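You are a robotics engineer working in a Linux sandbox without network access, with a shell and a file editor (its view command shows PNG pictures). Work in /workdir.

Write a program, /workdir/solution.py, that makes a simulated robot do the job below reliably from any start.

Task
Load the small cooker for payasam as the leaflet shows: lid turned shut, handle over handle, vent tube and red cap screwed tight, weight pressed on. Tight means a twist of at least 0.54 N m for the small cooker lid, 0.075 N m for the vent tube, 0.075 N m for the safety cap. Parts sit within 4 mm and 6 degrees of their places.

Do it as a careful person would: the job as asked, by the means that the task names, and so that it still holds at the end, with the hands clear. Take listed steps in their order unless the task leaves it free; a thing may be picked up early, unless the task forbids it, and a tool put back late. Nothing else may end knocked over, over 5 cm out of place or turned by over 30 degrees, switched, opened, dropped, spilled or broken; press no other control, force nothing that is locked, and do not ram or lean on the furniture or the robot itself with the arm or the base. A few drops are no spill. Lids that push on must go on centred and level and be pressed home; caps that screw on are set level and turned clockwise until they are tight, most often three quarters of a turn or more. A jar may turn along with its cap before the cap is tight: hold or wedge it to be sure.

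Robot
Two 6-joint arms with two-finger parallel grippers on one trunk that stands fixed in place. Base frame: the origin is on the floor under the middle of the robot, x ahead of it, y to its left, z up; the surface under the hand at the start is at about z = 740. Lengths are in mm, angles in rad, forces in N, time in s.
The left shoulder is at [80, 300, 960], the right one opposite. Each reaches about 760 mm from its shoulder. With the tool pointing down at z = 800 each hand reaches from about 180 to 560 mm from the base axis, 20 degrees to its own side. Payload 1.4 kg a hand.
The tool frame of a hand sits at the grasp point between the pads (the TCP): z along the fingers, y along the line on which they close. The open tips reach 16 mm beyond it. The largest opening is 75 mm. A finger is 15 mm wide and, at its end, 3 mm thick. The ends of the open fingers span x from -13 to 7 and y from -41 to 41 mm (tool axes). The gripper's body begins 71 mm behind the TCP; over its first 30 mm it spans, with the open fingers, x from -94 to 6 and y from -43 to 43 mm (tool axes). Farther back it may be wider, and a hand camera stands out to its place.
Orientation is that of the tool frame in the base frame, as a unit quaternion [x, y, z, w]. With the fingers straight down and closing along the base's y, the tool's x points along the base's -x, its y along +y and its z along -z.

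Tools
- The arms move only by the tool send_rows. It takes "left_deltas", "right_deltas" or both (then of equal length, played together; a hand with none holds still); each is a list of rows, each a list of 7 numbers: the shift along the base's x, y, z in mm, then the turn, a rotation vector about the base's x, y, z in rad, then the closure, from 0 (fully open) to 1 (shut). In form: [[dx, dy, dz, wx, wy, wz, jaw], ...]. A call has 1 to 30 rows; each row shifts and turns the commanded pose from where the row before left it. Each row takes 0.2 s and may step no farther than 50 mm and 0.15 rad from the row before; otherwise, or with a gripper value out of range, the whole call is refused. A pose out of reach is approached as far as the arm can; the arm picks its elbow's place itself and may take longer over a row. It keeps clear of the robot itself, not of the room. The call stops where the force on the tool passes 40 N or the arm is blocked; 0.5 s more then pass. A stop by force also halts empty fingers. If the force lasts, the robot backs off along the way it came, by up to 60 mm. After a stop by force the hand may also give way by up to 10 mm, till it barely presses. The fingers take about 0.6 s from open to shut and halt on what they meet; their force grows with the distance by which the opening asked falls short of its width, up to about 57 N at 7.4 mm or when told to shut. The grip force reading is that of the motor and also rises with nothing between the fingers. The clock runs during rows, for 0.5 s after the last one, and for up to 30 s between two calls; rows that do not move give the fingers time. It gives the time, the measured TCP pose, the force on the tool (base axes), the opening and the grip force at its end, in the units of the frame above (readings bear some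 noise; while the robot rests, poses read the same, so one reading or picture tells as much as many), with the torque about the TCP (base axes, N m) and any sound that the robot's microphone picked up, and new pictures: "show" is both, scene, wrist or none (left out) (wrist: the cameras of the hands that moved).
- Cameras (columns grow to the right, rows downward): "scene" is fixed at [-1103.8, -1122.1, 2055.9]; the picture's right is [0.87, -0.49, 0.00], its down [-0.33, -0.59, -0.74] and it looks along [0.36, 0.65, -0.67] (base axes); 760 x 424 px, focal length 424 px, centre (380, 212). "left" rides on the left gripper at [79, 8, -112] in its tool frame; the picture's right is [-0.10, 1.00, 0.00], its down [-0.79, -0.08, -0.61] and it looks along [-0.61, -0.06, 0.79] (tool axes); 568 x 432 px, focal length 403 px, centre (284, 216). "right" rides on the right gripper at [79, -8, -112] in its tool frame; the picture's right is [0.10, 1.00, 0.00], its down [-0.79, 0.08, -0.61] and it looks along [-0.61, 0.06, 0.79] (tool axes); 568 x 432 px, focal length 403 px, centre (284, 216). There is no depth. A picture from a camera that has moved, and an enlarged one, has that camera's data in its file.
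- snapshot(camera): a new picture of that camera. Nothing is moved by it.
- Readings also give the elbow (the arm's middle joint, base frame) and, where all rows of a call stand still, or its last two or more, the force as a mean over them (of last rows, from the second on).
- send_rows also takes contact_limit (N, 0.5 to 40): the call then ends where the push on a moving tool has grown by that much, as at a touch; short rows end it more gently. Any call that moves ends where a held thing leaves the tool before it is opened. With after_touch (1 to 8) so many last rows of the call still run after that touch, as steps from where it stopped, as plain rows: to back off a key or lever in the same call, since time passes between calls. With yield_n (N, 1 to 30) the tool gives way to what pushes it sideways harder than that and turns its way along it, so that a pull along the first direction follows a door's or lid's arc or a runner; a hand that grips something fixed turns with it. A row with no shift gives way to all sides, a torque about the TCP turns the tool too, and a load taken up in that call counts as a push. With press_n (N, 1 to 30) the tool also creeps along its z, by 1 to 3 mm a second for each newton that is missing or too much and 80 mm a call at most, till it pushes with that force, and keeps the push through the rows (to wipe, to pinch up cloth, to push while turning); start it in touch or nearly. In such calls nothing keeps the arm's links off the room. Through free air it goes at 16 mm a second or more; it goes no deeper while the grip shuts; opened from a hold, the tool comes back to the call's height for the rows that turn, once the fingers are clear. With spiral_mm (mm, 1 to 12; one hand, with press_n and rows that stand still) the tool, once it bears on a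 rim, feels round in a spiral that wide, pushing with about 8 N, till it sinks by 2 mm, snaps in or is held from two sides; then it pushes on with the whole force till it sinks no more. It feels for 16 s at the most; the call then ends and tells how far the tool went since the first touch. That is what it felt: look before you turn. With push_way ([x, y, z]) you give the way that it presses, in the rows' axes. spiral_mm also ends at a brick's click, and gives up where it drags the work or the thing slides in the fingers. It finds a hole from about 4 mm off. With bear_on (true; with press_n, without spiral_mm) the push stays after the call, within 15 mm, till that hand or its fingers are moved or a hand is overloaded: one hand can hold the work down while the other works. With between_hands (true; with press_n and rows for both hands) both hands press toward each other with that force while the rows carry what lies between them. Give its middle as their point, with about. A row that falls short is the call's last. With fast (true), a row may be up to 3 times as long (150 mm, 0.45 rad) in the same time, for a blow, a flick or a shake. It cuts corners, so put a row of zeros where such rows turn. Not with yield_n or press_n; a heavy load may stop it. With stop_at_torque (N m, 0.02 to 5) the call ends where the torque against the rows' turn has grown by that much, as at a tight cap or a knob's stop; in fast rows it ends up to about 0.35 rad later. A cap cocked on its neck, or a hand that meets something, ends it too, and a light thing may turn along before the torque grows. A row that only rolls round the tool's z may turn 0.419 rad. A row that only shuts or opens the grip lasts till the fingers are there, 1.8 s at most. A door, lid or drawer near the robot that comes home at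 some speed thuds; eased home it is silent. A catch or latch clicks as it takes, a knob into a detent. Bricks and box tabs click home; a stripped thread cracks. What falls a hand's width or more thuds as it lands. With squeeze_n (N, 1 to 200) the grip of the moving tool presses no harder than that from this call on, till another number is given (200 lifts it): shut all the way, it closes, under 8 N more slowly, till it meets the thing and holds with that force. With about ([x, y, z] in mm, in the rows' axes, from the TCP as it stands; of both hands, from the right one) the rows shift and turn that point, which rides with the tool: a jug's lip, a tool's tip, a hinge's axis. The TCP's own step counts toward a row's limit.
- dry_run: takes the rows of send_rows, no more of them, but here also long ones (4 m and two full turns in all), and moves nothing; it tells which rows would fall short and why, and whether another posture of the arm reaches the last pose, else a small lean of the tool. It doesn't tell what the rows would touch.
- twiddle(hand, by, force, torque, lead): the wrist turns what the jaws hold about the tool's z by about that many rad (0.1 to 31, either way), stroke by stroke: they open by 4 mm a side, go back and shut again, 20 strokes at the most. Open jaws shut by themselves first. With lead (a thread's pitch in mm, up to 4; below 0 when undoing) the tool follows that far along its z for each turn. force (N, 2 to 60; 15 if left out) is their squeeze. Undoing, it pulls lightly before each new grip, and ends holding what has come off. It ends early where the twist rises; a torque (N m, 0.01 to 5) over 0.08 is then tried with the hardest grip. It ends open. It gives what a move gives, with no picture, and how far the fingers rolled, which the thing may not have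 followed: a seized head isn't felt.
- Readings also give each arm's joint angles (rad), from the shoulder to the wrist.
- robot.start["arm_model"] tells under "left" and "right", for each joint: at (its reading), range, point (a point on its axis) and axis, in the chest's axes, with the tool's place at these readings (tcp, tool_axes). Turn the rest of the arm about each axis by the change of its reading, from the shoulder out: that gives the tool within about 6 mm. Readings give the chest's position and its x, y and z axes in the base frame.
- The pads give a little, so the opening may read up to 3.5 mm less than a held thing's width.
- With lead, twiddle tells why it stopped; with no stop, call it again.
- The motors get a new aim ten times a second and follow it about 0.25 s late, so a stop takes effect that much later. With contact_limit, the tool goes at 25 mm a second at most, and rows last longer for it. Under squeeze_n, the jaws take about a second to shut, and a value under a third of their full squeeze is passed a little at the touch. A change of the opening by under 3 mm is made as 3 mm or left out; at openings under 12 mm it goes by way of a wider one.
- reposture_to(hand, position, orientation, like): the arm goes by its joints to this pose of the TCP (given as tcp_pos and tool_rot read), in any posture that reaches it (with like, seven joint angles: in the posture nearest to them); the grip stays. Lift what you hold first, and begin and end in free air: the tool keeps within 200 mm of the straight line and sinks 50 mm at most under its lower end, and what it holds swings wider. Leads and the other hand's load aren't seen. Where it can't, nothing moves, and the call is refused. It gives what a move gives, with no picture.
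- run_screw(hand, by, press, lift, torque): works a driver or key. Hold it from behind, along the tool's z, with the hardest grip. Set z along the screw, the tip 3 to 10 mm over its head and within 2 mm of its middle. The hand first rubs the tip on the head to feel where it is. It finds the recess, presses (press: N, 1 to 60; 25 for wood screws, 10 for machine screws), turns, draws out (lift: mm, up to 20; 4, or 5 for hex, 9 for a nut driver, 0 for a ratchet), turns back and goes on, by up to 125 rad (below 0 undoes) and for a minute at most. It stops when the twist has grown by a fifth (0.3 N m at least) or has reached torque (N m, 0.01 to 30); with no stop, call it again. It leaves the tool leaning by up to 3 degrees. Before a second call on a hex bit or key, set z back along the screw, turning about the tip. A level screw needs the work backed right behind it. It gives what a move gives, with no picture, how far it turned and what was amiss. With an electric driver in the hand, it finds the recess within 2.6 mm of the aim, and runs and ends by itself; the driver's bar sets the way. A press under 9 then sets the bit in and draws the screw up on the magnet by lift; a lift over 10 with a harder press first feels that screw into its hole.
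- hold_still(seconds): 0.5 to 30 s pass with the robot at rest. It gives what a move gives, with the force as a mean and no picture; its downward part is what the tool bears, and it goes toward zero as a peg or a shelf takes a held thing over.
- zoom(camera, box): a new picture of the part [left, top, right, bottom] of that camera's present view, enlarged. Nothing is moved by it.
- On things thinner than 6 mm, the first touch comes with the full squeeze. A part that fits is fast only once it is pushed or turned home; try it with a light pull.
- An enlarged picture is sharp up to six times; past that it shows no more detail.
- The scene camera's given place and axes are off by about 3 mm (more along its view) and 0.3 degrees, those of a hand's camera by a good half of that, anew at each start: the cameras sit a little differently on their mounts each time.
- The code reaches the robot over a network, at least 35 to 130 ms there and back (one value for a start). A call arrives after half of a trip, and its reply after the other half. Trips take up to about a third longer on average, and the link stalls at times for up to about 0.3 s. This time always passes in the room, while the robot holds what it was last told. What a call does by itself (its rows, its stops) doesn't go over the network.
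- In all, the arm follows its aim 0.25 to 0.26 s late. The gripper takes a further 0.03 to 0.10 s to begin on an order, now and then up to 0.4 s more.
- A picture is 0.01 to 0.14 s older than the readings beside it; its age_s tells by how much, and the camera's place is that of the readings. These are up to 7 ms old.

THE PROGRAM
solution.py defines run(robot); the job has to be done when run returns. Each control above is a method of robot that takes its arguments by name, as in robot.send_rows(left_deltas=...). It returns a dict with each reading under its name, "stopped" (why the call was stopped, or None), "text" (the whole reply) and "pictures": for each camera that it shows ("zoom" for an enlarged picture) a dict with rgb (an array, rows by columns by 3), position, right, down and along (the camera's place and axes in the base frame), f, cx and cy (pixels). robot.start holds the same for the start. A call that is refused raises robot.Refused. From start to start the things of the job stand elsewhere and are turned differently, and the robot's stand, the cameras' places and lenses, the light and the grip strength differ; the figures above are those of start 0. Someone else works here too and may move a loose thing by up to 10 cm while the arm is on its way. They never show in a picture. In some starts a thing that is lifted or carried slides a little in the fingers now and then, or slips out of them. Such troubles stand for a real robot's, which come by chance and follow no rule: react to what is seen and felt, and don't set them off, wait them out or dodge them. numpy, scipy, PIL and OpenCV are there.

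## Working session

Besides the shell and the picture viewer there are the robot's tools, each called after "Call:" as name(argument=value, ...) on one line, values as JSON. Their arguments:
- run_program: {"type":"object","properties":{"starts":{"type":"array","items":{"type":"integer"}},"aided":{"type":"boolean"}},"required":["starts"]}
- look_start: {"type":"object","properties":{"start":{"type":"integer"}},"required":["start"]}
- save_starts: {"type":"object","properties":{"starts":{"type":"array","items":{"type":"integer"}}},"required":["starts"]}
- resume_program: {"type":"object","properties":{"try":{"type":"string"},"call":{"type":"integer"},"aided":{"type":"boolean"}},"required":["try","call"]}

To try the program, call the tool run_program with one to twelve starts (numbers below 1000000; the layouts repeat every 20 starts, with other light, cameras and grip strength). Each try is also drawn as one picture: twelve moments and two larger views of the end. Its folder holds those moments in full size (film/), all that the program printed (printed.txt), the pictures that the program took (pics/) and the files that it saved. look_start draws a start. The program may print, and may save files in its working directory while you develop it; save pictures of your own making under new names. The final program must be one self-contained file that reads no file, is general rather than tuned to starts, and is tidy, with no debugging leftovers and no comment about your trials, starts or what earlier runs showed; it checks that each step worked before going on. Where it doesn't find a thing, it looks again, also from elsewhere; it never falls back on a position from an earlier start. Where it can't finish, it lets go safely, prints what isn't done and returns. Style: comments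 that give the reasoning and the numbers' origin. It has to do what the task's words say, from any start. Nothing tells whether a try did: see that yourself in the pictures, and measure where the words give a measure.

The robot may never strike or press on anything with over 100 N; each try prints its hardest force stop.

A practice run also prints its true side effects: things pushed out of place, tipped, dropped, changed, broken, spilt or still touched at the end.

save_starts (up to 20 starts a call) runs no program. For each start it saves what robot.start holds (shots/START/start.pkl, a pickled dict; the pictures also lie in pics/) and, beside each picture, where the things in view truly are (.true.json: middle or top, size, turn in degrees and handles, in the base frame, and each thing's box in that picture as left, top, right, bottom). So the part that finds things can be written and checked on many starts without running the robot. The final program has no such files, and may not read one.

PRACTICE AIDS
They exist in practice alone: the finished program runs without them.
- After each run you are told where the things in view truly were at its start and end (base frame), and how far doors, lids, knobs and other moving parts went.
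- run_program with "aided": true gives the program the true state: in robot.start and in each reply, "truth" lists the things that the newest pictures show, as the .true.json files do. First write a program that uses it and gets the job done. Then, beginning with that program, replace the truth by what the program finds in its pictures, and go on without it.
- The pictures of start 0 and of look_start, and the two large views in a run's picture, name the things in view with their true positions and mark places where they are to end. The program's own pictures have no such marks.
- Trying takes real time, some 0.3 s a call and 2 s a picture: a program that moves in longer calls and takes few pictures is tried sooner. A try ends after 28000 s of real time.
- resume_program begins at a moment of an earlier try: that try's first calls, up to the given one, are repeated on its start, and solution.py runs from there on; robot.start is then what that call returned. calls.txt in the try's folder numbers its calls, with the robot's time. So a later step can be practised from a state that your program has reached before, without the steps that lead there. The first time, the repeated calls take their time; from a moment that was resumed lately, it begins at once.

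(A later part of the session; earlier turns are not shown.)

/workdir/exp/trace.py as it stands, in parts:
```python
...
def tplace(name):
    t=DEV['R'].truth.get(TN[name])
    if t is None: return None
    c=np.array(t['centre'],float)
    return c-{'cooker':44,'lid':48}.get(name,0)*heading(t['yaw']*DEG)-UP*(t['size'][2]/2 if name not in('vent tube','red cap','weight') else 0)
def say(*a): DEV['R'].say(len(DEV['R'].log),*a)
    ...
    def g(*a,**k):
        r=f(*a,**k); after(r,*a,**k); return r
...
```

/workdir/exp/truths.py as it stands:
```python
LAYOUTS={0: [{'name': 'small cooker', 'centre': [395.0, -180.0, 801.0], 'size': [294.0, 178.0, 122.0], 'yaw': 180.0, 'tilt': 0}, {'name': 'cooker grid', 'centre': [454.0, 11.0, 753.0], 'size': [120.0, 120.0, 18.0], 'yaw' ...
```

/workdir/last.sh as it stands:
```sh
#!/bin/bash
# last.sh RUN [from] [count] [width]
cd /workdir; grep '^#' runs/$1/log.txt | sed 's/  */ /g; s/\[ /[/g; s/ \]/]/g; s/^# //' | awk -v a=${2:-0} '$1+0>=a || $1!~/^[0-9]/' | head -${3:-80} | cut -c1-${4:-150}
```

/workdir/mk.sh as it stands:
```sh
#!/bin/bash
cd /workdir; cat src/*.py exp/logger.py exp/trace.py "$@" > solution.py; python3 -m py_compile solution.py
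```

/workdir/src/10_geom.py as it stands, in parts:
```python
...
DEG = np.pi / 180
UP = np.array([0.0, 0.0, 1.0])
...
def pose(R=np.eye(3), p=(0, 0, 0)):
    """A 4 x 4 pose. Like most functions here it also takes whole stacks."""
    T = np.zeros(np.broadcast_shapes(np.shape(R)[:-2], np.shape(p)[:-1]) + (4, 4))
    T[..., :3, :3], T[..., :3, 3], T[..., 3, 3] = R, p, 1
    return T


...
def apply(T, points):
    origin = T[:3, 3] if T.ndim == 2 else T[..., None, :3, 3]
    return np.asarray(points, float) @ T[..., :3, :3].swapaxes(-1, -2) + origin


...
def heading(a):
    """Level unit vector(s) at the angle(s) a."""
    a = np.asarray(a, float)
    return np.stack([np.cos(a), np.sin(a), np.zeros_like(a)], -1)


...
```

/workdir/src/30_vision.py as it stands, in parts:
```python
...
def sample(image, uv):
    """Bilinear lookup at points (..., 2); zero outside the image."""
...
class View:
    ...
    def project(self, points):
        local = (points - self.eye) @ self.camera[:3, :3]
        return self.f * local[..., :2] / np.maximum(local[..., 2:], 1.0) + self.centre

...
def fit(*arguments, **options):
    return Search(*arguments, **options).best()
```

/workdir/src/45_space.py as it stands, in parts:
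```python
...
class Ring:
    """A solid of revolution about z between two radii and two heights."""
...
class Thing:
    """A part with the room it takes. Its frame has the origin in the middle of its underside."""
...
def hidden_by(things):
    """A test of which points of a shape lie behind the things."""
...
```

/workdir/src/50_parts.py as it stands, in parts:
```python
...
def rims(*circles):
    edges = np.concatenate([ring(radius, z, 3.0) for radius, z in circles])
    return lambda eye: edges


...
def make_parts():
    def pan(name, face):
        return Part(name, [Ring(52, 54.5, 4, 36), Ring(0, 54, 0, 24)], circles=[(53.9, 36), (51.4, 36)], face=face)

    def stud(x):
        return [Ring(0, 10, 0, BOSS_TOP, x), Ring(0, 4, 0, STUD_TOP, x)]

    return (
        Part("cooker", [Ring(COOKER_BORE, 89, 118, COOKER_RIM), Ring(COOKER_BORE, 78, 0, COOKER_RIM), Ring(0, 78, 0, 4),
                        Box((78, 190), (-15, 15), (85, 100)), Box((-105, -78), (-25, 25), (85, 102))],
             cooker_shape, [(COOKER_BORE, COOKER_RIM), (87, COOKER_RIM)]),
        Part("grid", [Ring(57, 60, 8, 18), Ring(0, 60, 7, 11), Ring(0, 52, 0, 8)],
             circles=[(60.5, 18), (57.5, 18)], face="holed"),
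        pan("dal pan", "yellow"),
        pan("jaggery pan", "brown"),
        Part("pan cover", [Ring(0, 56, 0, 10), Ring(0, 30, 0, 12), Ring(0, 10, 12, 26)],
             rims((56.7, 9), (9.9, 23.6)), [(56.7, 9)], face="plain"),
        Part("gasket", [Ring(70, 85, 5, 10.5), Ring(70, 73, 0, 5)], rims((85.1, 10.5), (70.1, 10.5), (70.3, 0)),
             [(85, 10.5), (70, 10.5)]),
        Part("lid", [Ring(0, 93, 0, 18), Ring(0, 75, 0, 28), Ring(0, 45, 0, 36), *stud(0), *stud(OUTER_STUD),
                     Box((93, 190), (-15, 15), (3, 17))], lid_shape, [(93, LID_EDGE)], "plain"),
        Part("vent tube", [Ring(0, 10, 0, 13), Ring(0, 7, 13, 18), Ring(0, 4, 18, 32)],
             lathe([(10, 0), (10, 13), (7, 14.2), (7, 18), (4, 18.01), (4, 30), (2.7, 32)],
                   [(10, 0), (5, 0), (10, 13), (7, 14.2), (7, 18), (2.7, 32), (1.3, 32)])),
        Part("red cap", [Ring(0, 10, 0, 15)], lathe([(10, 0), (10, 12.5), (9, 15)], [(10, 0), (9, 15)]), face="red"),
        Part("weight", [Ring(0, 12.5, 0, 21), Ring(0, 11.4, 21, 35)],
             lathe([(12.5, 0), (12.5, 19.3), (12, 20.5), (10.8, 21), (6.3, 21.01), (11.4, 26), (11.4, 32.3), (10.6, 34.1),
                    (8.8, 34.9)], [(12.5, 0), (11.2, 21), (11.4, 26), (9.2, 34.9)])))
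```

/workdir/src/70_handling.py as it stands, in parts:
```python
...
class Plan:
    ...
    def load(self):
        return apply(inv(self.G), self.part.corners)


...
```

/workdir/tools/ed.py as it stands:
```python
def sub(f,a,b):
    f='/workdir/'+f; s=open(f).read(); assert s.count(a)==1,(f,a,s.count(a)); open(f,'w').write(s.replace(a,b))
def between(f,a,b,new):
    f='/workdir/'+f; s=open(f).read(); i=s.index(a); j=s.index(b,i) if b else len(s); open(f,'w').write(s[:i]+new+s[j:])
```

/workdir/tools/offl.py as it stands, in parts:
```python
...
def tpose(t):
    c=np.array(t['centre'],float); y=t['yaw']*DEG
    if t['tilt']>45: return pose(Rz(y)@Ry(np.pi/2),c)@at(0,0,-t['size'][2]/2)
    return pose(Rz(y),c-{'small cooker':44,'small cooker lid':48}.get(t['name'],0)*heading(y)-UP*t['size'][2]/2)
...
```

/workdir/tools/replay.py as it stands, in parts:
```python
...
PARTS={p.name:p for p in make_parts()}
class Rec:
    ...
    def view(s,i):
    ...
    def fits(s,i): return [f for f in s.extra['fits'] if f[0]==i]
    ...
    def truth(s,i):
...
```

```bash
cd /workdir && ./last.sh 031_start0 0 70 170 | grep -v -E "small |large " | head -70
```

```text
39 calib 0.55
52 CHECKPOINT survey
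55 fit measure cooker r s0.78 n208 d[0.29 0.77 0.45] tilt0.0 err[-0.1 -0.56 0.45]
55 plan cooker right 3.00 pick[323. -181. 843.] z[-0. -0. -1.] place[250. -66. 843.] z[0. 0. -1.] w30.0
58 fit measure cooker r s0.70 n60 d[-0.75 -0.05 0.13] tilt0.0 err[-0.85 -0.61 0.13]
60 fit measure cooker r s0.71 n63 d[1.02 -1.74 0.16] tilt0.0 err[0.17 -2.35 0.16]
63 lower 2.8 [-1.4 -0.9 3.5]
64 grip 29.8 [0. -0.9 5.2]
71 fit measure cooker r s0.80 n190 d[5.48 -8.25 -0.52] tilt0.0 err[0.96 -1.44 -0.52]
71 fit inspect gasket r s0.23 n93 d[-4.61 0.66 4.1] tilt2.9 err[-93.44 457.35 116.6]
71 inspect gasket False
74 fit measure gasket r s0.88 n372 d[0.32 -0.33 0.75] tilt0.0 err[3.88 -1.68 1.25]
74 fit measure gasket r s0.95 n402 d[0.17 0.2 0.62] tilt2.2 err[3.72 -1.15 1.12]
74 plan gasket right 1.57 pick[370. -637. 765.] z[-0. -0. -1.] place[337. -229. 877.] z[0. 0. -1.] w13
77 fit measure gasket r s0.67 n133 d[0.82 -0.19 0.6] tilt0.0 err[4.69 -1.86 1.1]
77 fit measure gasket r s0.68 n138 d[1.18 -0.89 -0.49] tilt0.6 err[5.05 -2.56 0.01]
80 fit measure gasket r s0.60 n108 d[-0.57 1.48 0.26] tilt0.0 err[4.12 -0.38 0.76]
80 fit measure gasket r s0.65 n118 d[-0.49 1.36 -0.12] tilt0.6 err[4.2 -0.5 0.38]
83 lower 0.6 [-0.4 0.8 0.6]
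84 grip 12.6 [-2. 2.2 1.3]
86 fit regard gasket r s0.63 n82 d[-0.06 -2.51 -2.2] tilt0.4 err[4.6 -2.77 -0.26]
89 fit regard gasket r s0.56 n74 d[0.36 0.07 -0.11] tilt0.9 err[1.08 -2.15 -1.89]
89 fit measure cooker r s0.57 n116 d[-0.51 -0.23 -1.94] tilt0.0 err[0.45 -1.68 -1.94]
95 lower 1.6 [1.5 -0.4 2.8]
101 fit measure cooker r s0.33 n78 d[0.81 1.99 -6.21] tilt0.0 err[1.26 0.31 -6.21]
104 fit measure cooker r s0.35 n84 d[0.99 2.19 -6.38] tilt0.0 err[1.75 0.39 -6.38]
107 fit measure cooker r s0.31 n73 d[0.57 2.3 -6.09] tilt0.0 err[1.84 0.59 -6.09]
150 fit measure cooker r s0.32 n76 d[0.91 -2.8 -9.89] tilt0.0 err[1.84 -1.84 -9.89]
189 TROUBLE the cooker is nowhere to be seen
193 fit measure cooker r s0.40 n97 d[0.65 -2.37 -13.11] tilt0.0 err[1.6 -1.63 -13.11]
193 fit inspect gasket r s0.75 n309 d[-2.36 1.41 6.25] tilt1.1 err[0.45 -1.09 6.75]
193 inspect gasket True [-2.36 1.41 122.25] TRUE[-1.21 0.87 115.5] y-50 t0
193 plan gasket right 0.93 pick[415. -113. 885.] z[0.02 0.01 -1.] place[415. -113. 885.] z[0.02 0.01 -1.] w13
197 fit measure cooker r s0.42 n110 d[-5.62 9.3 -2.66] tilt0.0 err[-4.02 7.67 -2.66]
203 lower 0.7 [0.2 0.7 -0.4]
204 grip 15.5 [1.6 0.1 2.5]
215 fit measure cooker r s0.49 n119 d[5.92 -8.24 -5.9] tilt0.0 err[2.41 -2. -5.9]
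215 fit inspect gasket r s0.65 n264 d[-2.36 1.97 6.66] tilt0.5 err[0.75 -2.46 7.16]
215 inspect gasket True [-2.36 1.97 122.66] TRUE[-0.7 2.44 115.5] y-56 t0
215 plan gasket right 0.91 pick[273. -136. 884.] z[-0.01 -0.01 -1.] place[273. -136. 884.] z[-0.01 -0.01 -1.] w13
218 fit measure cooker r s0.34 n80 d[2.11 1.03 3.4] tilt0.0 err[4.52 -0.97 3.4]
218 TROUBLE the cooker is not where it was
221 fit measure cooker r s0.50 n117 d[0.46 -0.06 -6.11] tilt0.0 err[2.87 -2.06 -6.11]
221 fit inspect gasket r s0.71 n291 d[-2.33 1.45 6.82] tilt1.0 err[1.24 -3.04 7.32]
221 inspect gasket True [-2.33 1.45 122.82] TRUE[-0.7 2.44 115.5] y-56 t0
221 plan gasket right 0.96 pick[399. -91. 886.] z[0.01 0.01 -1.] place[399. -91. 886.] z[0.01 0.01 -1.] w13
225 fit measure cooker r s0.39 n75 d[-4.61 10.73 -2.73] tilt0.0 err[-1.74 8.68 -2.73]
225 TROUBLE the cooker is not where it was
229 fit measure cooker r s0.51 n119 d[-0.83 0.03 -6.48] tilt0.0 err[2.04 -2.03 -6.48]
229 fit inspect gasket r s0.72 n297 d[-2.29 1.53 6.47] tilt0.9 err[0.45 -2.94 6.97]
229 inspect gasket True [-2.29 1.53 122.47] TRUE[-0.7 2.44 115.5] y-56 t0
229 plan gasket right 0.92 pick[424. -137. 885.] z[0.02 0. -1.] place[424. -137. 885.] z[0.02 0. -1.] w13
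232 fit measure cooker r s0.40 n89 d[-4.29 -6.22 -0.89] tilt0.0 err[-2.25 -8.25 -0.89]
232 TROUBLE the cooker is not where it was
235 fit measure cooker r s0.49 n115 d[-0.8 1.18 -5.98] tilt0.0 err[1.24 -0.85 -5.98]
```

```bash
cd /workdir && ./last.sh 031_start2 30 120 150 | grep -v -E "small |large " | head -100; cat tools/fits.py | head -30
```

```text
39 calib 0.42
51 CHECKPOINT survey
54 fit measure cooker r s0.78 n209 d[1.24 -0.63 -1.74] tilt0.0 err[1.73 -0.55 -1.74]
54 plan cooker right 3.00 pick[375. -130. 843.] z[-0. -0. -1.] place[247. -31. 843.] z[0. 0. -1.] w30.0
57 fit measure cooker r s0.73 n64 d[-0.72 -0.92 1.2] tilt0.0 err[1.01 -1.46 1.2]
61 fit measure cooker r s0.72 n64 d[0.93 -1.55 -0.16] tilt0.0 err[1.94 -3.01 -0.16]
64 lower 2.9 [-1.3 -0.3 5.4]
65 grip 29.9 [2.5 0. 5.5]
72 fit measure cooker r s0.76 n182 d[10.58 -8.26 -1.19] tilt0.0 err[3.41 -1.09 -1.19]
72 fit inspect gasket r s0.25 n99 d[-4.7 0.68 4.46] tilt2.9 err[-114.1 446.9 116.96]
72 inspect gasket False
75 fit measure gasket r s0.85 n355 d[-0.78 0.21 1.] tilt0.0 err[-0.61 -1.78 1.5]
75 fit measure gasket r s0.92 n385 d[-1.03 0.81 0.87] tilt2.4 err[-0.86 -1.18 1.37]
75 plan gasket right 1.57 pick[399. -601. 765.] z[-0. -0. -1.] place[285. -140. 877.] z[0. 0. -1.] w13
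78 fit measure gasket r s0.67 n137 d[2.17 1.79 1.37] tilt0.0 err[1.57 0.01 1.87]
78 fit measure gasket r s0.72 n146 d[1.61 2.46 1.43] tilt0.8 err[1. 0.68 1.93]
82 fit measure gasket r s0.61 n113 d[-0.77 0.77 0.76] tilt0.0 err[0.79 0.78 1.26]
82 fit measure gasket r s0.59 n111 d[0.22 0.01 -0.29] tilt0.2 err[1.78 0.02 0.21]
85 lower 1.4 [-0.3 1.5 0.4]
86 grip 14.4 [0. 0. 0.9]
88 fit regard gasket r s0.64 n84 d[0.54 -0.98 -0.74] tilt0.5 err[0.13 -0.33 -0.67]
91 fit regard gasket r s0.63 n86 d[0.63 0.05 -0.56] tilt0.8 err[4.59 0.1 -4.28]
91 fit measure cooker r s0.80 n141 d[-0.41 0.82 -3.24] tilt0.0 err[2.99 -0.27 -3.24]
98 lower 1.3 [-0.6 -0.1 2.]
104 fit measure cooker r s0.36 n83 d[0.82 0.56 -4.98] tilt0.0 err[3.81 0.29 -4.98]
107 fit measure cooker r s0.38 n88 d[0.46 1.41 -7.34] tilt0.0 err[5.55 -1.48 -7.34]
110 fit measure cooker r s0.36 n85 d[-0.16 3.72 -5.45] tilt0.0 err[4.73 0.47 -5.45]
153 fit measure cooker r s0.36 n84 d[3.02 -4.84 -4.88] tilt0.0 err[3.12 1.81 -4.88]
192 TROUBLE the cooker is nowhere to be seen
196 fit measure cooker r s0.46 n112 d[2.96 -5.71 -13.81] tilt0.0 err[4.2 -1.54 -13.81]
196 fit inspect gasket r s0.72 n291 d[-2.85 1.11 3.99] tilt1.5 err[2.55 -1.12 4.49]
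196 inspect gasket True [-2.85 1.11 119.99] TRUE[-1.19 0.69 115.5] y81 t0
196 plan gasket right 0.82 pick[394. -47. 883.] z[0.01 0.02 -1.] place[394. -47. 883.] z[0.01 0.02 -1.] w13
199 fit measure cooker r s0.45 n91 d[2.03 -7.67 -4.05] tilt0.0 err[6.24 -9.21 -4.05]
205 lower 4.3 [-0.2 -2.4 7.1]
205 TROUBLE the fingers met something beside the gasket
209 fit measure cooker r s0.48 n111 d[-1.3 6.64 -8.54] tilt0.0 err[4.93 -2.57 -8.54]
209 fit inspect gasket r s0.77 n322 d[-2.08 1.17 4.88] tilt0.5 err[4.05 -2.09 5.38]
209 inspect gasket True [-2.08 1.17 120.88] TRUE[-1.19 0.69 115.5] y81 t0
209 CHECKPOINT gasket
212 fit see_lid lid r s0.29 n79 d[0.46 -0.82 -15.43] tilt8.5 err[-116.24 -395.87 92.57]
212 see_lid False apart3.4 TRUE[121.64 392.48 4.] y144 t0 TRUE[354.19 -112.69 740.] y141 t0
215 fit measure cooker r s0.47 n111 d[-0.83 1.64 -8.54] tilt0.0 err[4.11 -0.93 -8.54]
219 fit measure lid l s0.67 n172 d[1.17 -2.58 -0.78] tilt0.0 err[4.18 -1.67 -0.78]
219 fit measure lid l s0.70 n182 d[1.2 -2.51 -1.1] tilt0.5 err[4.21 -1.6 -1.1]
219 plan lid left 2.55 pick[377. 354. 765.] z[0.14 -0.1 -0.98] place[233. -93. 873.] z[0.17 -0.03 -0.98] w30.0
222 fit measure lid l s0.57 n74 d[2.98 0.92 -1.33] tilt0.0 err[7.16 -0.74 -1.33]
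222 fit measure lid l s0.55 n71 d[3.49 -1.01 -1.01] tilt1.6 err[7.67 -2.67 -1.01]
225 fit measure lid l s0.64 n47 d[-0.45 0.51 -0.09] tilt0.0 err[6.71 -0.23 -0.09]
225 fit measure lid l s0.73 n53 d[-0.3 -1.02 0.31] tilt1.5 err[6.87 -1.77 0.31]
228 lower 1.3 [0.1 0.8 0.5]
229 grip 29.7 [0. -0.2 3.2]
231 fit regard lid l s0.61 n36 d[0.76 0.91 -0.55] tilt3.0 err[5.5 0.75 -1.48]
233 fit regard lid l s0.69 n41 d[0.21 -0.24 0.34] tilt1.8 err[3.16 3.28 -0.14]
233 fit measure cooker l s0.45 n69 d[-1.95 4.48 3.89] tilt0.0 err[2.16 3.54 3.89]
240 lower 0.9 [0.1 -0.4 -2.5]
247 fit see_lid lid r s0.53 n146 d[0.66 -3.44 4.78] tilt0.5 err[3.61 -0.08 4.78]
247 see_lid False apart29.1 TRUE[-0.79 0.18 112.] y171 t0 TRUE[354.19 -112.69 740.] y141 t0
247 plan lid right 3.00 pick[233. -92. 877.] z[0.01 -0.01 -1.] place[232. -90. 873.] z[0. 0. -1.] w30.0
250 fit measure lid r s0.81 n58 d[0.35 0.42 1.59] tilt0.5 err[3.96 0.34 6.38]
250 fit measure lid r s0.82 n60 d[0.44 0.4 -0.27] tilt0.6 err[4.04 0.33 4.51]
254 fit measure lid r s0.72 n51 d[-0.65 -0.6 1.33] tilt0.5 err[3.31 -0.26 6.11]
254 fit measure lid r s0.78 n56 d[-0.09 -0.83 -1.41] tilt0.7 err[3.87 -0.49 3.37]
257 lower 0.5 [-0.8 -0.9 1.5]
258 grip 29.7 [1.5 1.8 3.1]
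260 fit regard lid r s0.79 n46 d[-4.99 1.32 -27.04] tilt12.9 err[-2.29 -0.01 -9.18]
262 fit regard lid r s0.71 n42 d[-1.28 -0.39 -1.98] tilt14.2 err[-3.55 -3.13 -12.08]
262 fit measure cooker r s0.37 n57 d[-2.16 3.02 1.67] tilt0.0 err[5.49 5.15 1.67]
262 TROUBLE the cooker is not where it was
267 lower 10.0 [0.2 -0.3 17.7]
272 fit see_lid lid r s0.54 n152 d[-1.54 -3.41 6.5] tilt3.0 err[2.41 -1.04 -0.5]
272 see_lid False apart29.1 TRUE[3.7 -0.23 119.] y171 t4 TRUE[348.71 -111.28 740.] y140 t0
272 plan lid right 3.00 pick[232. -92. 886.] z[-0.05 0.01 -1.] place[232. -90. 873.] z[0. 0. -1.] w30.0
275 fit measure lid r s0.70 n52 d[0.08 1.51 1.16] tilt3.0 err[2.49 0.46 0.65]
275 fit measure lid r s0.73 n54 d[-0.38 0.68 0.19] tilt3.8 err[2.03 -0.37 -0.31]
279 fit measure lid r s0.75 n54 d[-0.6 -0.78 0.13] tilt3.8 err[1.43 -1.15 -0.19]
279 fit measure lid r s0.82 n59 d[-0.45 -0.71 -1.28] tilt4.3 err[1.58 -1.07 -1.6]
282 lower 0.7 [-0.8 0.1 0.7]
283 grip 29.7 [-0.1 1.5 1.7]
285 fit regard lid r s0.91 n49 d[-1.76 0.84 -8.18] tilt9.3 err[-2.03 -0.64 -7.54]
287 fit regard lid r s0.83 n45 d[0.66 -1.24 2.86] tilt3.3 err[1.79 0.27 -2.33]
287 fit measure cooker r s0.41 n62 d[3.4 -6.62 -0.34] tilt0.0 err[11.05 -4.48 -0.34]
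293 lower 18.2 [0.4 0.4 1.3]
293 TROUBLE the lid met something on its way down
299 lower 1.2 [-1.5 0. 4.3]
304 fit see_lid lid r s0.60 n163 d[-4.89 3.12 6.2] tilt3.0 err[2.34 -1.97 -0.8]
304 see_lid False apart31.3 TRUE[3.83 0.6 119.] y172 t4 TRUE[348.71 -111.28 740.] y140 t0
304 plan lid right 3.00 pick[232. -92. 886.] z[-0.05 0. -1.] place[236. -92. 873.] z[0. 0. -1.] w30.0
307 fit measure lid r s0.72 n53 d[0.17 0.2 1.79] tilt3.0 err[2.51 -1.77 0.99]
307 fit measure lid r s0.78 n58 d[-0.08 -0.31 -0.37] tilt4.3 err[2.26 -2.28 -1.17]
310 fit measure lid r s0.76 n55 d[-0.26 0.2 0.32] tilt4.3 err[1.99 -2.08 -0.85]
310 fit measure lid r s0.76 n55 d[-0.06 0.97 0.05] tilt4.2 err[2.2 -1.31 -1.13]
313 lower 0.9 [-0.4 -0.2 0.9]
314 grip 29.7 [0.4 -0.2 0.]
316 fit regard lid r s0.80 n44 d[-1.19 0.3 -4.49] tilt7.1 err[0.76 -1.38 -5.71]
318 fit regard lid r s0.75 n40 d[0.23 -1.33 3.66] tilt1.2 err[2.29 -0.77 0.85]
318 fit measure cooker r s0.47 n72 d[2.44 -0.3 -2.89] tilt0.0 err[13.49 -4.78 -2.89]
323 lower 22.1 [1.8 0.2 0.3]
323 TROUBLE the lid met something on its way down
330 lower 3.0 [-0.5 -2.3 9.3]
import sys; sys.path.insert(0,'/workdir/tools')
from replay import *
r=Rec(sys.argv[1]); ims=[]
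for i in map(int,sys.argv[4:]):
    v=r.view(i); k=2; im=cv2.resize(u8(v),None,fx=k,fy=k,interpolation=cv2.INTER_CUBIC)
    for f,col in zip(r.fits(i),[(255,0,255),(0,255,255),(255,255,0),(255,0,0)]):
        sh=PARTS[f[1]].shape if f[1] in PARTS else globals().get(f[1])
        if sh: dots(im,(v.project(seen_edges(sh,v,f[2],None)[0])+.5)*k-.5,col,1.3)
    im=np.ascontiguousarray(cv2.resize(im,(1136,864))[::-1,::-1]); cv2.putText(im,str(i),(5,60),0,2,(255,255,0),3); ims.append(im)
sheet(ims,int(sys.argv[2]),'a',float(sys.argv[3])/2,flip=False)
```

```bash
cd /workdir && python3 tools/fits.py 031_start2 3 0.9 72 104 196 233 247 260
```

```text
(no output)
```

View /workdir/pics/a.png

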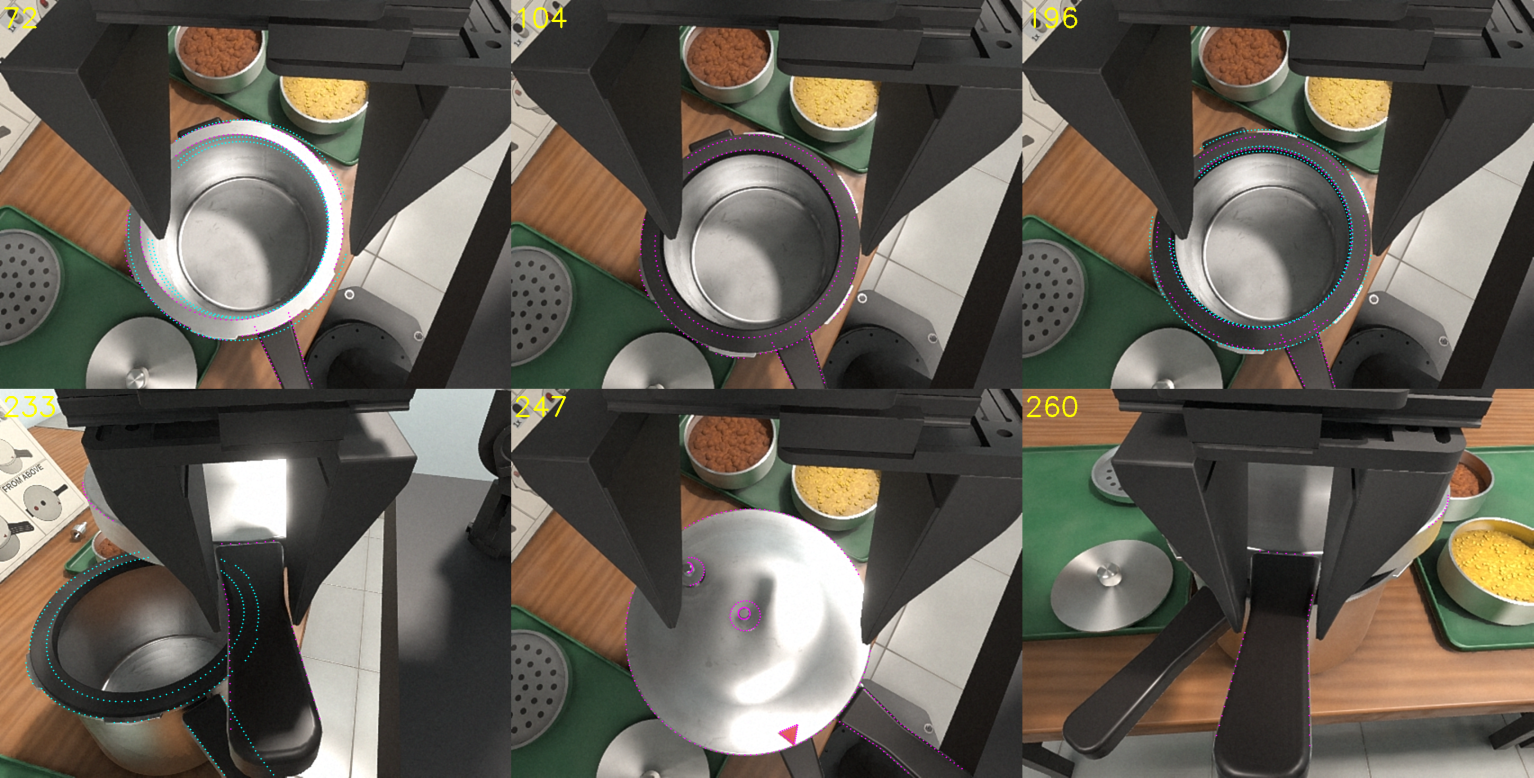

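```bash
cd /workdir && ls /tmp/*.pkl; cat tools/replay.py; cat tools/cal5.py; sed -n '/^FOUND/,/^def find_large/p' src/55_finding.py
```

```text
/tmp/ba2.pkl
/tmp/cal2.pkl
/tmp/cal5.pkl
/tmp/small.pkl
import sys; sys.path.insert(0,'/workdir/tools')
from offl import *
PARTS={p.name:p for p in make_parts()}
class Rec:
    "a logged run; views are rebuilt with the logged calibration. Call numbers count from 1."
    def __init__(s,run):
        s.start,s.log,s.extra=pickle.load(open(f'/workdir/runs/{run}/log.pkl','rb')); s.rig=Rig(FakeRobot(s.start))
        for h,c in zip(s.rig.hands,s.extra['cal']): h.offsets,h.stand,h.mount=c[0],c[1] if np.ndim(c[1])==2 else pose(p=c[1]),c[2]
    def side(s,i):
        n,kw,r=s.log[i-1]; return kw.get('camera') or ('left' if 'left_deltas' in kw else 'right')
    def shots(s): return [i+1 for i,(n,kw,r) in enumerate(s.log) if n=='snapshot' or kw.get('show')]
    def view(s,i):
        n,kw,r=s.log[i-1]; h=getattr(s.rig,s.side(i)); j=i-1
        while 'left_tcp_pos' not in s.log[j][2]: j-=1
        s.rig.reply=s.log[j][2]
        h.whole=s.log[max(c for c in s.shots() if c<=i and s.side(c)==h.side)-1][2]['pictures'][h.side]
        v=View(h,r['pictures']['zoom' if n=='zoom' else h.side])
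        for f in s.extra.get('fits',[]):
            if f[0]==i: h.stand=shifted(h.stand,f[4][:3,3]-v.eye); v.update(); break
        return v
    def fits(s,i): return [f for f in s.extra['fits'] if f[0]==i]
    def survey(s): return [s.view(i) for i in s.shots()[:16]]
    def truth(s,i):
        d={}
        for n,kw,r in s.log[:i]:
            for t in r.get('truth') or []:
                nm=t['name']
                if nm=='green tray': nm='trayL' if t['centre'][1]>-100 else 'trayR'
                d[nm]=t
        return d
import sys; sys.path.insert(0,'/workdir/tools')
from replay import *
def collect(run):
    r=Rec(run); obs=[]; views=[]
    for k,c in enumerate(r.shots()):
        v=r.view(c); q=v.joints; tr=r.truth(c)
        # direction of last motion
        j=c-2
        while j>0 and 'left_tcp_pos' not in r.log[j][2]: j-=1
        j-=1
        while j>0 and 'left_tcp_pos' not in r.log[j][2]: j-=1
        r.rig.reply=r.log[j][2] if j>=0 else r.start; q0=v.hand.joints
        views.append((c,v.hand.side,q,q0,tray_outline(v),v.f))
        for n,p in PARTS.items():
            if p.small or TN[n] not in tr: continue
            t=tr[TN[n]]; T=tpose(t); m=apply(T,UP*p.circles[0][1])
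            if t['tilt']>0 or T[2,3]>745.5 or v.sees(apply(T,p.shape(UP*300)[:,0])).mean()<0.5 or norm(m-v.eye)>420: continue
            F=fit(p.shape,[v],T,(6,6,5),(1.5,1.5,1.5*p.handled),m)
            if F.support>0.65: obs.append((c,v.hand.side,q,q0,n,inv(v.camera)@F.T,T,p.circles[0][1],F.support,v.camera))
    tr=r.truth(40); return dict(obs=obs,views=views,cal=r.extra['cal'],trays=[[*tr[k]['centre'][:2],tr[k]['yaw']*DEG+np.pi/2] for k in('trayL','trayR')])
if __name__=='__main__':
    D={run:collect(run) for run in sys.argv[1:]}; pickle.dump(D,open('/tmp/cal5.pkl','wb'))
    for run,d in D.items(): print(run,len(d['views']),len(d['obs']))
FOUND = 0.4


def borne_out(found, least=FOUND, handle=False):
    """Whether a fit is to be trusted. A pot's circles fit at any turn, so a handle in view has to fit, too."""
    far = found.hits[norm((found.points - found.place)[:, :2]) > 97]
    return found.support > least and found.count >= 25 and (far.mean() > 0.25 if len(far) >= 10 else not handle)


def peaks(score, count, apart):
    """Places on the map of the highest local maxima, with their scores."""
    size = int(apart / CELL) | 1
    i, j = np.nonzero((score == cv2.dilate(score, np.ones((size, size)))) & (score > 0))
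    return [(MAP[i[k], j[k]], score[i[k], j[k]]) for k in np.argsort(-score[i, j])[:count]]


def circle_score(views, radii, z):
    """For each place on the map, how well level circles round it at the height z lie on edges."""
    along, seen = np.zeros(MAP.shape[:2] + (2,), np.float32), np.zeros(MAP.shape[:2], np.float32)
    for view in views:
        uv = view.project(MAP + UP * z)
        free = cv2.erode(sample(view.free, uv), np.ones((3, 3))) * (norm(MAP + UP * z - view.eye) < 650)
        root = np.sqrt(sample(blurred(view.rgb, 1.0), uv) + 4)
        gx, gy = cv2.Scharr(root, -1, 0, 1) / 32, cv2.Scharr(root, -1, 1, 0) / 32
        xx, yy, xy = (gx * gx).sum(2), (gy * gy).sum(2), (gx * gy).sum(2)
        along += np.dstack([xx - yy, 2 * xy]) * (free / (xx + yy + 0.6))[..., None]
        seen += free
    span = np.arange(-100, 101, CELL)
    x, y = np.meshgrid(span, span, indexing="ij")
    band = sum(np.exp(-((np.hypot(x, y) - radius) / 2) ** 2) for radius in radii)
    band, twice = band / band.sum(), 2 * np.arctan2(y, x)
    total = cv2.filter2D(along[..., 0], -1, band * np.cos(twice)) + cv2.filter2D(along[..., 1], -1, band * np.sin(twice))
    return total / (cv2.filter2D(seen, -1, band) + 0.3)


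def face_of(view, centre):
    """What a round thing's face looks like: "yellow", "brown", "holed", "plain" or None."""
    points = centre + np.concatenate([ring(radius, 0, 2.0)[:, 0] for radius in range(20, 47, 3)])
    uv = view.project(points[view.sees(points)])
    if len(uv) < 100:
        return None
    red, green, blue = np.median(sample(view.rgb, uv), 0) + 1
    if blue < 0.65 * red:  # green lies 0.7 of the way from blue to red in dal, 0.35 in jaggery
        return "yellow" if green - blue > 0.53 * (red - blue) else "brown"
    if green > 1.25 * red:
        return None
    # The grid's holes make the brightness vary by 0.3 or more; plain steel stays under 0.15.
    grey, scale = view.rgb.sum(2), view.pixels_per_mm(centre)
    detail = sample(blurred(grey, 1.2 * scale), uv) / (sample(blurred(grey, 4 * scale), uv) + 10)
    return "holed" if np.ptp(np.percentile(detail, (10, 90))) > 0.2 else "plain"


def best_of(edges, poses, views, blur_mm):
    """The one of the poses at which the edges lie best on those in the views, and its score."""
    points, tangents = apply(poses, edges[:, 0]), edges[:, 1] @ poses[:, :3, :3].swapaxes(1, 2)
    score = sum(view.agreement(points, tangents, blur_mm).mean(1) for view in views)
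    return poses[score.argmax()], score.max()


def find_large(part, views, bottom):
```

```bash
cd /workdir && cat tools/cal6.py; python3 - <<'E'
import json
for t in json.load(open('shots/0/pics/000_scene.true.json'))[:12] if isinstance(json.load(open('shots/0/pics/000_scene.true.json')),list) else []: print(t['name'],t['size'])
E
cat tools/offl.py | cut -c1-220
```

```text
import sys; sys.path.insert(0,'/workdir/tools')
from replay import *
D=pickle.load(open('/tmp/cal5.pkl','rb'))
def axes(side,q):
    el,pi,wr=links(side,q); out=heading(q[0]); y=np.cross(UP,out); sh=SHOULDER[side]
    R4=Rz(q[0])@Ry(q[1:4].sum()-np.pi); R5=R4@Rx(q[4])
    return [(sh,UP),(sh+20*out,y),(el,y),(pi,y),(wr,R4[:,0]),(wr,R5[:,2])]
def torque(side,q,com=(-25,0,-110),m=(1.0,1.0,0.4,1.0)):
    A=axes(side,q); T=forward(side,q); el,pi,wr=links(side,q)
    M=[(1,m[0],(A[1][0]+el)/2),(2,m[1],(el+pi)/2),(3,m[2],wr),(5,m[3],apply(T,com))]
    return np.array([sum(np.cross(p-a,[0,0,-9.81*mm])@z/1000 for k,mm,p in M if k>=j) for j,(a,z) in enumerate(A)])
def cam(side,q,mount,x): return shifted(turned(forward(side,q+x[:6]*DEG),[x[15]*DEG,x[16]*DEG,0],SHOULDER[side]),x[6:9])@mount@pose(rot(x[9:12]*DEG),x[12:15])
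def err(C,o):
    c,s,q,q0,n,rel,T,h,sup,_=o; S=C@rel; m=apply(T,UP*h); e=apply(S,UP*h)-m; los=unit(m-C[:3,3]); u=unit(np.cross(los,UP)); v=np.cross(los,u)
    w=rotvec(S[:3,:3]@T[:3,:3].T)/DEG; k=np.sin(angle_between(los,-UP)); big=1 if n in('cooker','lid') else .6
    return np.array([e@u,e@v,e@los,w@u,w@np.cross(UP,u),w[2]]),np.array([1/.4,1/.4,big/1,big*k/.15,big*k/.15,(n in('cooker','lid'))/.3])
def lin(run,side):
    d=D[run]; cal=d['cal'][side=='right']; x0=np.r_[cal[0]/DEG,cal[1],np.zeros(8)]; out=[]
    for o in d['obs']:
        if o[1]!=side: continue
        f=lambda x:err(cam(side,o[2],cal[2],x),o)[0]; e,w=err(cam(side,o[2],cal[2],x0),o)
        J=np.stack([(f(x0+1e-3*np.eye(17)[i])-e)/1e-3 for i in range(17)],1); out.append((e,w,J,torque(side,o[2]),np.sign(o[2]-o[3]),o))
    return out
L={(r,s):lin(r,s) for r in D for s in('left','right')}
def solve(key,feat,pri,show=True,mp=(.2,.7)):
    A=np.array([np.hstack([J,feat(J,t,d,o)]) for e,w,J,t,d,o in L[key]]); E=np.array([l[0] for l in L[key]]); W=np.array([l[1] for l in L[key]])
    P=np.r_[[2]*3,[4]*3,[5]*3,[mp[0]]*3,[mp[1]]*3,1,1,pri]; w=W.copy()
    for _ in range(8):
        H=np.einsum('nij,ni,nik->jk',A,w**2,A)+np.diag(P**-2.); x=-np.linalg.solve(H,np.einsum('nij,ni,ni->j',A,w**2,E)); r=E+A@x; w=W/np.sqrt(1+(r*W/2)**2)
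    c=(4*np.log1p((r*W/2)**2)).sum()
    if show: print(key[0][-1],key[1][0],len(E),f'c{c:.0f}',(1.48*np.median(np.abs(r),0)).round(2)[:5],x[15:].round(2),'±',np.sqrt(np.diag(inv(H)))[15:].round(2) if show>1 else '')
    return x,r
if __name__=='__main__':
    print('tau range',np.array([l[3] for v in L.values() for l in v]).min(0),np.array([l[3] for v in L.values() for l in v]).max(0))
    for name,feat,pri in [('none',lambda J,t,d,o:np.zeros((6,0)),[]),('flex',lambda J,t,d,o:(J[:,:6]*t)[:,1:],[1]*5),
        ('play',lambda J,t,d,o:(J[:,:6]*np.tanh(t/.1))[:,1:],[1]*5),('dir',lambda J,t,d,o:J[:,:6]*d,[1]*6),
        ('gain',lambda J,t,d,o:J[:,:6]*o[2],[1]*6),
        ('flex+play',lambda J,t,d,o:np.hstack([(J[:,:6]*t)[:,1:],(J[:,:6]*np.tanh(t/.1))[:,3:]]),[1]*8),
        ('flex+dir',lambda J,t,d,o:np.hstack([(J[:,:6]*t)[:,1:],J[:,:6]*d]),[1]*11)]:
        print(name)
        for k in L: solve(k,feat,pri,2 if k==list(L)[0] else 1)
import sys; sys.path.insert(0,'/workdir/tools')
from dev import *
exec(open('/workdir/exp/truths.py').read(),globals())
TN={'cooker':'small cooker','grid':'cooker grid','dal pan':'dal pan','jaggery pan':'jaggery pan','pan cover':'pan cover','gasket':'rubber gasket','lid':'small cooker lid','vent tube':'vent tube','red cap':'safety cap','w
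def tpose(t):
    c=np.array(t['centre'],float); y=t['yaw']*DEG
    if t['tilt']>45: return pose(Rz(y)@Ry(np.pi/2),c)@at(0,0,-t['size'][2]/2)
    return pose(Rz(y),c-{'small cooker':44,'small cooker lid':48}.get(t['name'],0)*heading(y)-UP*t['size'][2]/2)
def offjob(n):
    st=pickle.load(open(f'/workdir/shots/{n}/start.pkl','rb')); J=Job(FakeRobot(st)); t=J.table
    d={x['name']:x for x in LAYOUTS[n]}
    for p in t.parts:
        if TN[p.name] in d: p.T=tpose(d[TN[p.name]])
    tr=sorted([x for x in LAYOUTS[n] if x['name']=='green tray'],key=lambda x:-x['centre'][1])
    t.trays=np.array([[*x['centre'][:2],x['yaw']*DEG+np.pi/2] for x in tr])
    t.furniture=[Thing("tray", TRAY_SOLIDS, pose(Rz(yaw), (x, y, TABLE))) for x, y, yaw in t.trays]
    x0=t.trays[1][0]-185; t.top=np.array([[x0,-900],[x0+700,-900],[x0+700,650],[x0,650.]])
    if 'cooker leaflet' in d:
        l=d['cooker leaflet']; t.leaflet=Thing('leaflet',[Box((0,60),(-210,210),(0,328))],pose(Rz(l['yaw']*DEG+np.pi/2),[*l['centre'][:2],740])@at(-96)@pose(Ry(36*DEG)))
    return J
```

```bash
cd /workdir && cat > tools/radial.py <<'E'
# radial.py: unwrap pictures about a fitted part at a height
import sys; sys.path.insert(0,'/workdir/tools')
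from replay import *
def unwrap(v,T,z,r0,r1,k=8):
    a=np.arange(0,360,.5)*DEG; r=np.arange(r0,r1,1/k)
    P=apply(T,(r[:,None,None]*heading(a)[None]+UP*z).reshape(-1,3)).reshape(len(r),len(a),3)
    im=np.clip(sample(v.rgb,v.project(P)),0,255).astype(np.uint8).copy()
    for q in range(int(np.ceil(r0/2)*2),int(r1),2): cv2.putText(im,str(q),(0,int((q-r0)*k)+4),0,.4,(255,0,0),1); im[int((q-r0)*k),20::12]=(255,0,0)
    return im
if __name__=='__main__':
    ims=[]
    for run,c in (('031_start2',54),('031_start2',72),('031_start0',55),('031_start0',71)):
        r=Rec(run); v=r.view(c); f=r.fits(c)[0]; print(v.eye-f[2][:3,3])
        ims.append(unwrap(v,f[2],4,62,82))
    cv2.imwrite('/workdir/pics/a.png',np.vstack(ims)[...,::-1])
E
python3 tools/radial.py; python3 - <<'E'
import sys; sys.path.insert(0,'/workdir/tools')
from offl import *
for t in LAYOUTS[0]: print(t['name'],t['size'],end='; ')
E
```

```text
[-48.58   8.85 405.7 ]
[-52.94  35.85 405.44]
[-45.83   7.89 403.76]
[-45.94  36.72 405.67]
small cooker [294.0, 178.0, 122.0]; cooker grid [120.0, 120.0, 18.0]; dal pan [109.0, 109.0, 36.0]; jaggery pan [109.0, 109.0, 36.0]; pan cover [112.0, 112.0, 26.0]; rubber gasket [170.0, 167.0, 11.0]; small cooker lid [284.0, 188.0, 50.0]; vent tube [20.0, 20.0, 32.0]; safety cap [20.0, 20.0, 15.0]; whistle weight [25.0, 25.0, 35.0]; green tray [420.0, 300.0, 12.0]; green tray [420.0, 300.0, 12.0]; cooker leaflet [420.0, 193.0, 265.0]; 
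```

View /workdir/pics/a.png

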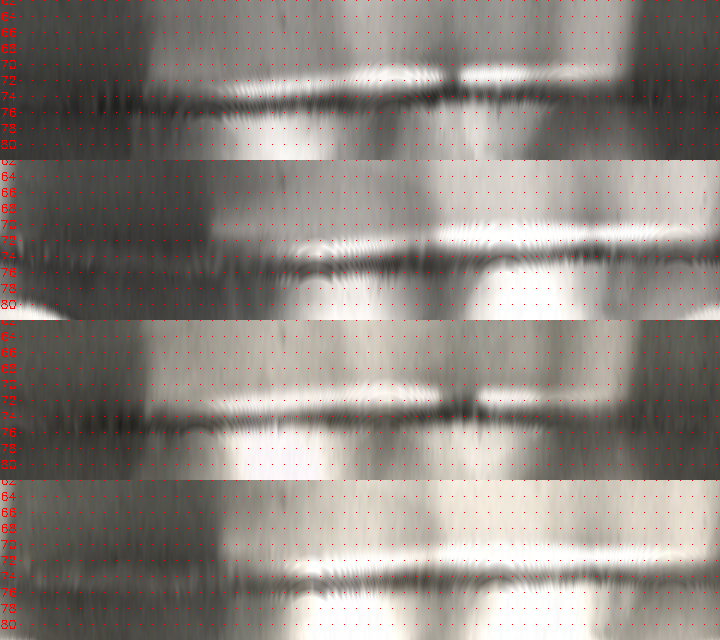

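```bash
cd /workdir && for r in 029_start0 029_start1 029_start2 030_start0 030_start1; do ./last.sh $r 0 1000 130 | grep -B2 -E "inspect [a-z ]+ True" | grep -E "measure cooker|inspect" | sed 's/fit //; s/measure //; s/tilt/t/' | awk '{printf "%s | ", $0; if (NR%3==0) print ""}' | sed -E 's/ (s[0-9.]+) n[0-9]+ d\[[^]]*\]/ \1/g; s/\| [0-9]+ inspect [a-z ]+ True/|/' | cut -c1-190; done | head -40
```

```text
102 cooker r s0.78 t0.0 err[-0.75 -1.28 0.2] | 102 inspect grid r s0.84 t1.2 err[-0.96 -2.83 -2.45] | [-1.91 -6.28 1.55] TRUE[-1.71 -4.72 4.] y52 t0 | 
122 cooker r s0.79 t0.0 err[-0.59 -0.88 -0.1] | 122 inspect grid r s0.85 t1.1 err[-0.58 -2.19 -2.5] | [0.31 3.97 1.5] TRUE[0.29 5.28 4.] y50 t0 | 
142 cooker r s0.78 t0.0 err[-0.16 -1.37 -0.05] | 142 inspect grid r s0.84 t1.2 err[0.06 -2.63 -2.29] | [-1.49 1.03 1.71] TRUE[-1.71 2.28 4.] y51 t0 | 
209 cooker r s0.71 t0.0 err[4.31 -0.67 0.61] | 209 inspect grid r s0.78 t0.5 err[4.92 -1.68 -2.02] | [-8.09 0.27 1.98] TRUE[-8.71 1.28 4.] y-47 t0 | 
231 cooker r s0.70 t0.0 err[2.65 0.46 -0.37] | 231 inspect grid r s0.81 t0.6 err[5.06 0.3 -2.14] | [-3.79 0.53 1.86] TRUE[-6.19 0.69 4.] y-46 t0 | 
252 cooker r s0.71 t0.0 err[2.69 -1.08 0.07] | 252 inspect grid r s0.82 t0.6 err[4.47 -1.58 -2.44] | [-3.41 0.19 1.56] TRUE[-5.19 0.69 4.] y-46 t0 | 
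274 cooker r s0.75 t0.0 err[2.94 -0.35 -0.24] | 274 inspect grid r s0.81 t0.4 err[5.2 -0.67 -2.29] | [-2.93 0.38 1.71] TRUE[-5.19 0.69 4.] y-46 t0 | 
308 cooker r s0.71 t0.0 err[3.04 -0.16 1.71] | 308 inspect dal pan r s0.66 t0.4 err[4.47 -0.35 0.47] | [-7.76 2.49 17.47] TRUE[-9.19 2.69 17.] y135 t1 | 
328 cooker r s0.74 t0.0 err[2.3 0.2 -0.33] | 328 inspect dal pan r s0.73 t0.2 err[3.73 -0.76 0.46] | [-1.76 -2.27 16.46] TRUE[-3.19 -1.31 16.] y138 t0 | 
351 cooker r s0.74 t0.0 err[2.86 -0.01 -0.53] | 351 inspect dal pan r s0.66 t0.5 err[3.99 -1.06 0.87] | [-1.06 -5.36 16.87] TRUE[-2.19 -4.31 16.] y143 t0 | 
373 cooker r s0.77 t0.0 err[2.89 0.29 0.74] | 373 inspect dal pan r s0.79 t0.3 err[4.73 0.2 0.61] | [2.65 -1.4 16.61] TRUE[0.81 -1.31 16.] y146 t0 | 
394 cooker r s0.78 t0.0 err[2.86 0.31 0.05] | 394 inspect dal pan r s0.67 t0.4 err[4.37 -0.26 0.33] | [3.32 -0.87 16.33] TRUE[1.81 -0.31 16.] y149 t0 | 
415 cooker r s0.78 t0.0 err[3.16 0.44 -0.01] | 415 inspect dal pan r s0.62 t0.2 err[4.57 -0.1 0.24] | [0.21 1.15 16.24] TRUE[-1.19 1.69 16.] y153 t0 | 
451 cooker r s0.81 t0.0 err[3.26 0.26 -0.76] | 451 inspect jaggery pan r s0.61 t0.6 err[4.71 -0.01 -0.21] | [-0.75 0.42 48.79] TRUE[-2.19 0.69 49.] y148 t3 | 
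```

```bash
cd /workdir && python3 - <<'E'
import sys; sys.path.insert(0,'tools')
from ed import *
sub('src/50_parts.py','circles=[(53.9, 36), (51.4, 36)]','circles=[(53.7, 36), (51.2, 36)]')
sub('src/50_parts.py','circles=[(60.5, 18), (57.5, 18)]','circles=[(60, 18), (57, 18)]')
sub('src/50_parts.py','rims((56.7, 9), (9.9, 23.6)), [(56.7, 9)]','rims((56.3, 9), (9.9, 23.6)), [(56.3, 9)]')
sub('src/50_parts.py','rims((85.1, 10.5), (70.1, 10.5), (70.3, 0))','rims((85, 10.5), (70, 10.5), (70.2, 0))')
sub('exp/trace.py',"'cooker':44","'cooker':42.7")
sub('tools/offl.py',"'small cooker':44","'small cooker':42.7")
E
cat > /tmp/t1.py <<'E'
import sys; sys.path.insert(0,'/workdir/tools')
from replay import *
from radial import unwrap
ims=[]
for run,cs in (('031_start2',(104,107,196,209)),('031_start0',(101,193,215,229))):
    r=Rec(run)
    for c in cs:
        v=r.view(c); tr=r.truth(c); C=tpose(tr['small cooker']); G=tpose(tr['rubber gasket']); g=PARTS['gasket']
        F=fit(g.shape,[v],G,(6,6,5),(1.5,1.5,0),apply(G,UP*10),hidden_by([Thing('g',g.solids,G)]))
        guess=pose(C[:3,:3],F.place-UP*115.5)
        out=f'{c} gasket s{F.support:.2f} true{(G-C)[:2,3]}'
        for grow in (0,1):
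            K=fit(cooker_shape,[v],guess,(2,2,.3),(0,0,1),hidden=hidden_by([Thing('g',[Ring(68,85+grow,0,10.5)],F.T)]))
            out+=f' | s{K.support:.2f} n{K.count} est{(F.place-K.place)[:2]}'
        print(out)
        if c in(104,215): ims.append(unwrap(v,guess,122,76,98))
cv2.imwrite('/workdir/pics/a.png',np.vstack(ims)[...,::-1])
E
python3 /tmp/t1.py
```

```text
104 gasket s0.70 true[-0.18 -0.13] | s0.40 n62 est[-0.94 -0.74] | s0.35 n41 est[-0.93 -0.64]
107 gasket s0.70 true[-0.18 -0.13] | s0.40 n51 est[-1.21 -0.47] | s0.41 n39 est[-1.42 -0.18]
196 gasket s0.69 true[-0.18 -0.13] | s0.43 n60 est[-0.93 -0.63] | s0.46 n46 est[-0.85 -0.44]
209 gasket s0.75 true[-0.18 -0.13] | s0.33 n40 est[-1.08 -0.07] | s0.32 n33 est[-1.07 -0.01]
101 gasket s0.78 true[-0.23  0.01] | s0.37 n56 est[-0.88 -0.57] | s0.40 n46 est[-0.26 -0.47]
193 gasket s0.76 true[-0.23  0.01] | s0.41 n54 est[-0.42 -0.17] | s0.46 n52 est[-0.16 -0.35]
215 gasket s0.67 true[0.27 1.57] | s0.46 n55 est[-0.02  1.23] | s0.43 n47 est[0.07 1.25]
229 gasket s0.73 true[0.27 1.57] | s0.37 n52 est[-1.17  1.29] | s0.32 n47 est[-4.39 -0.23]
```

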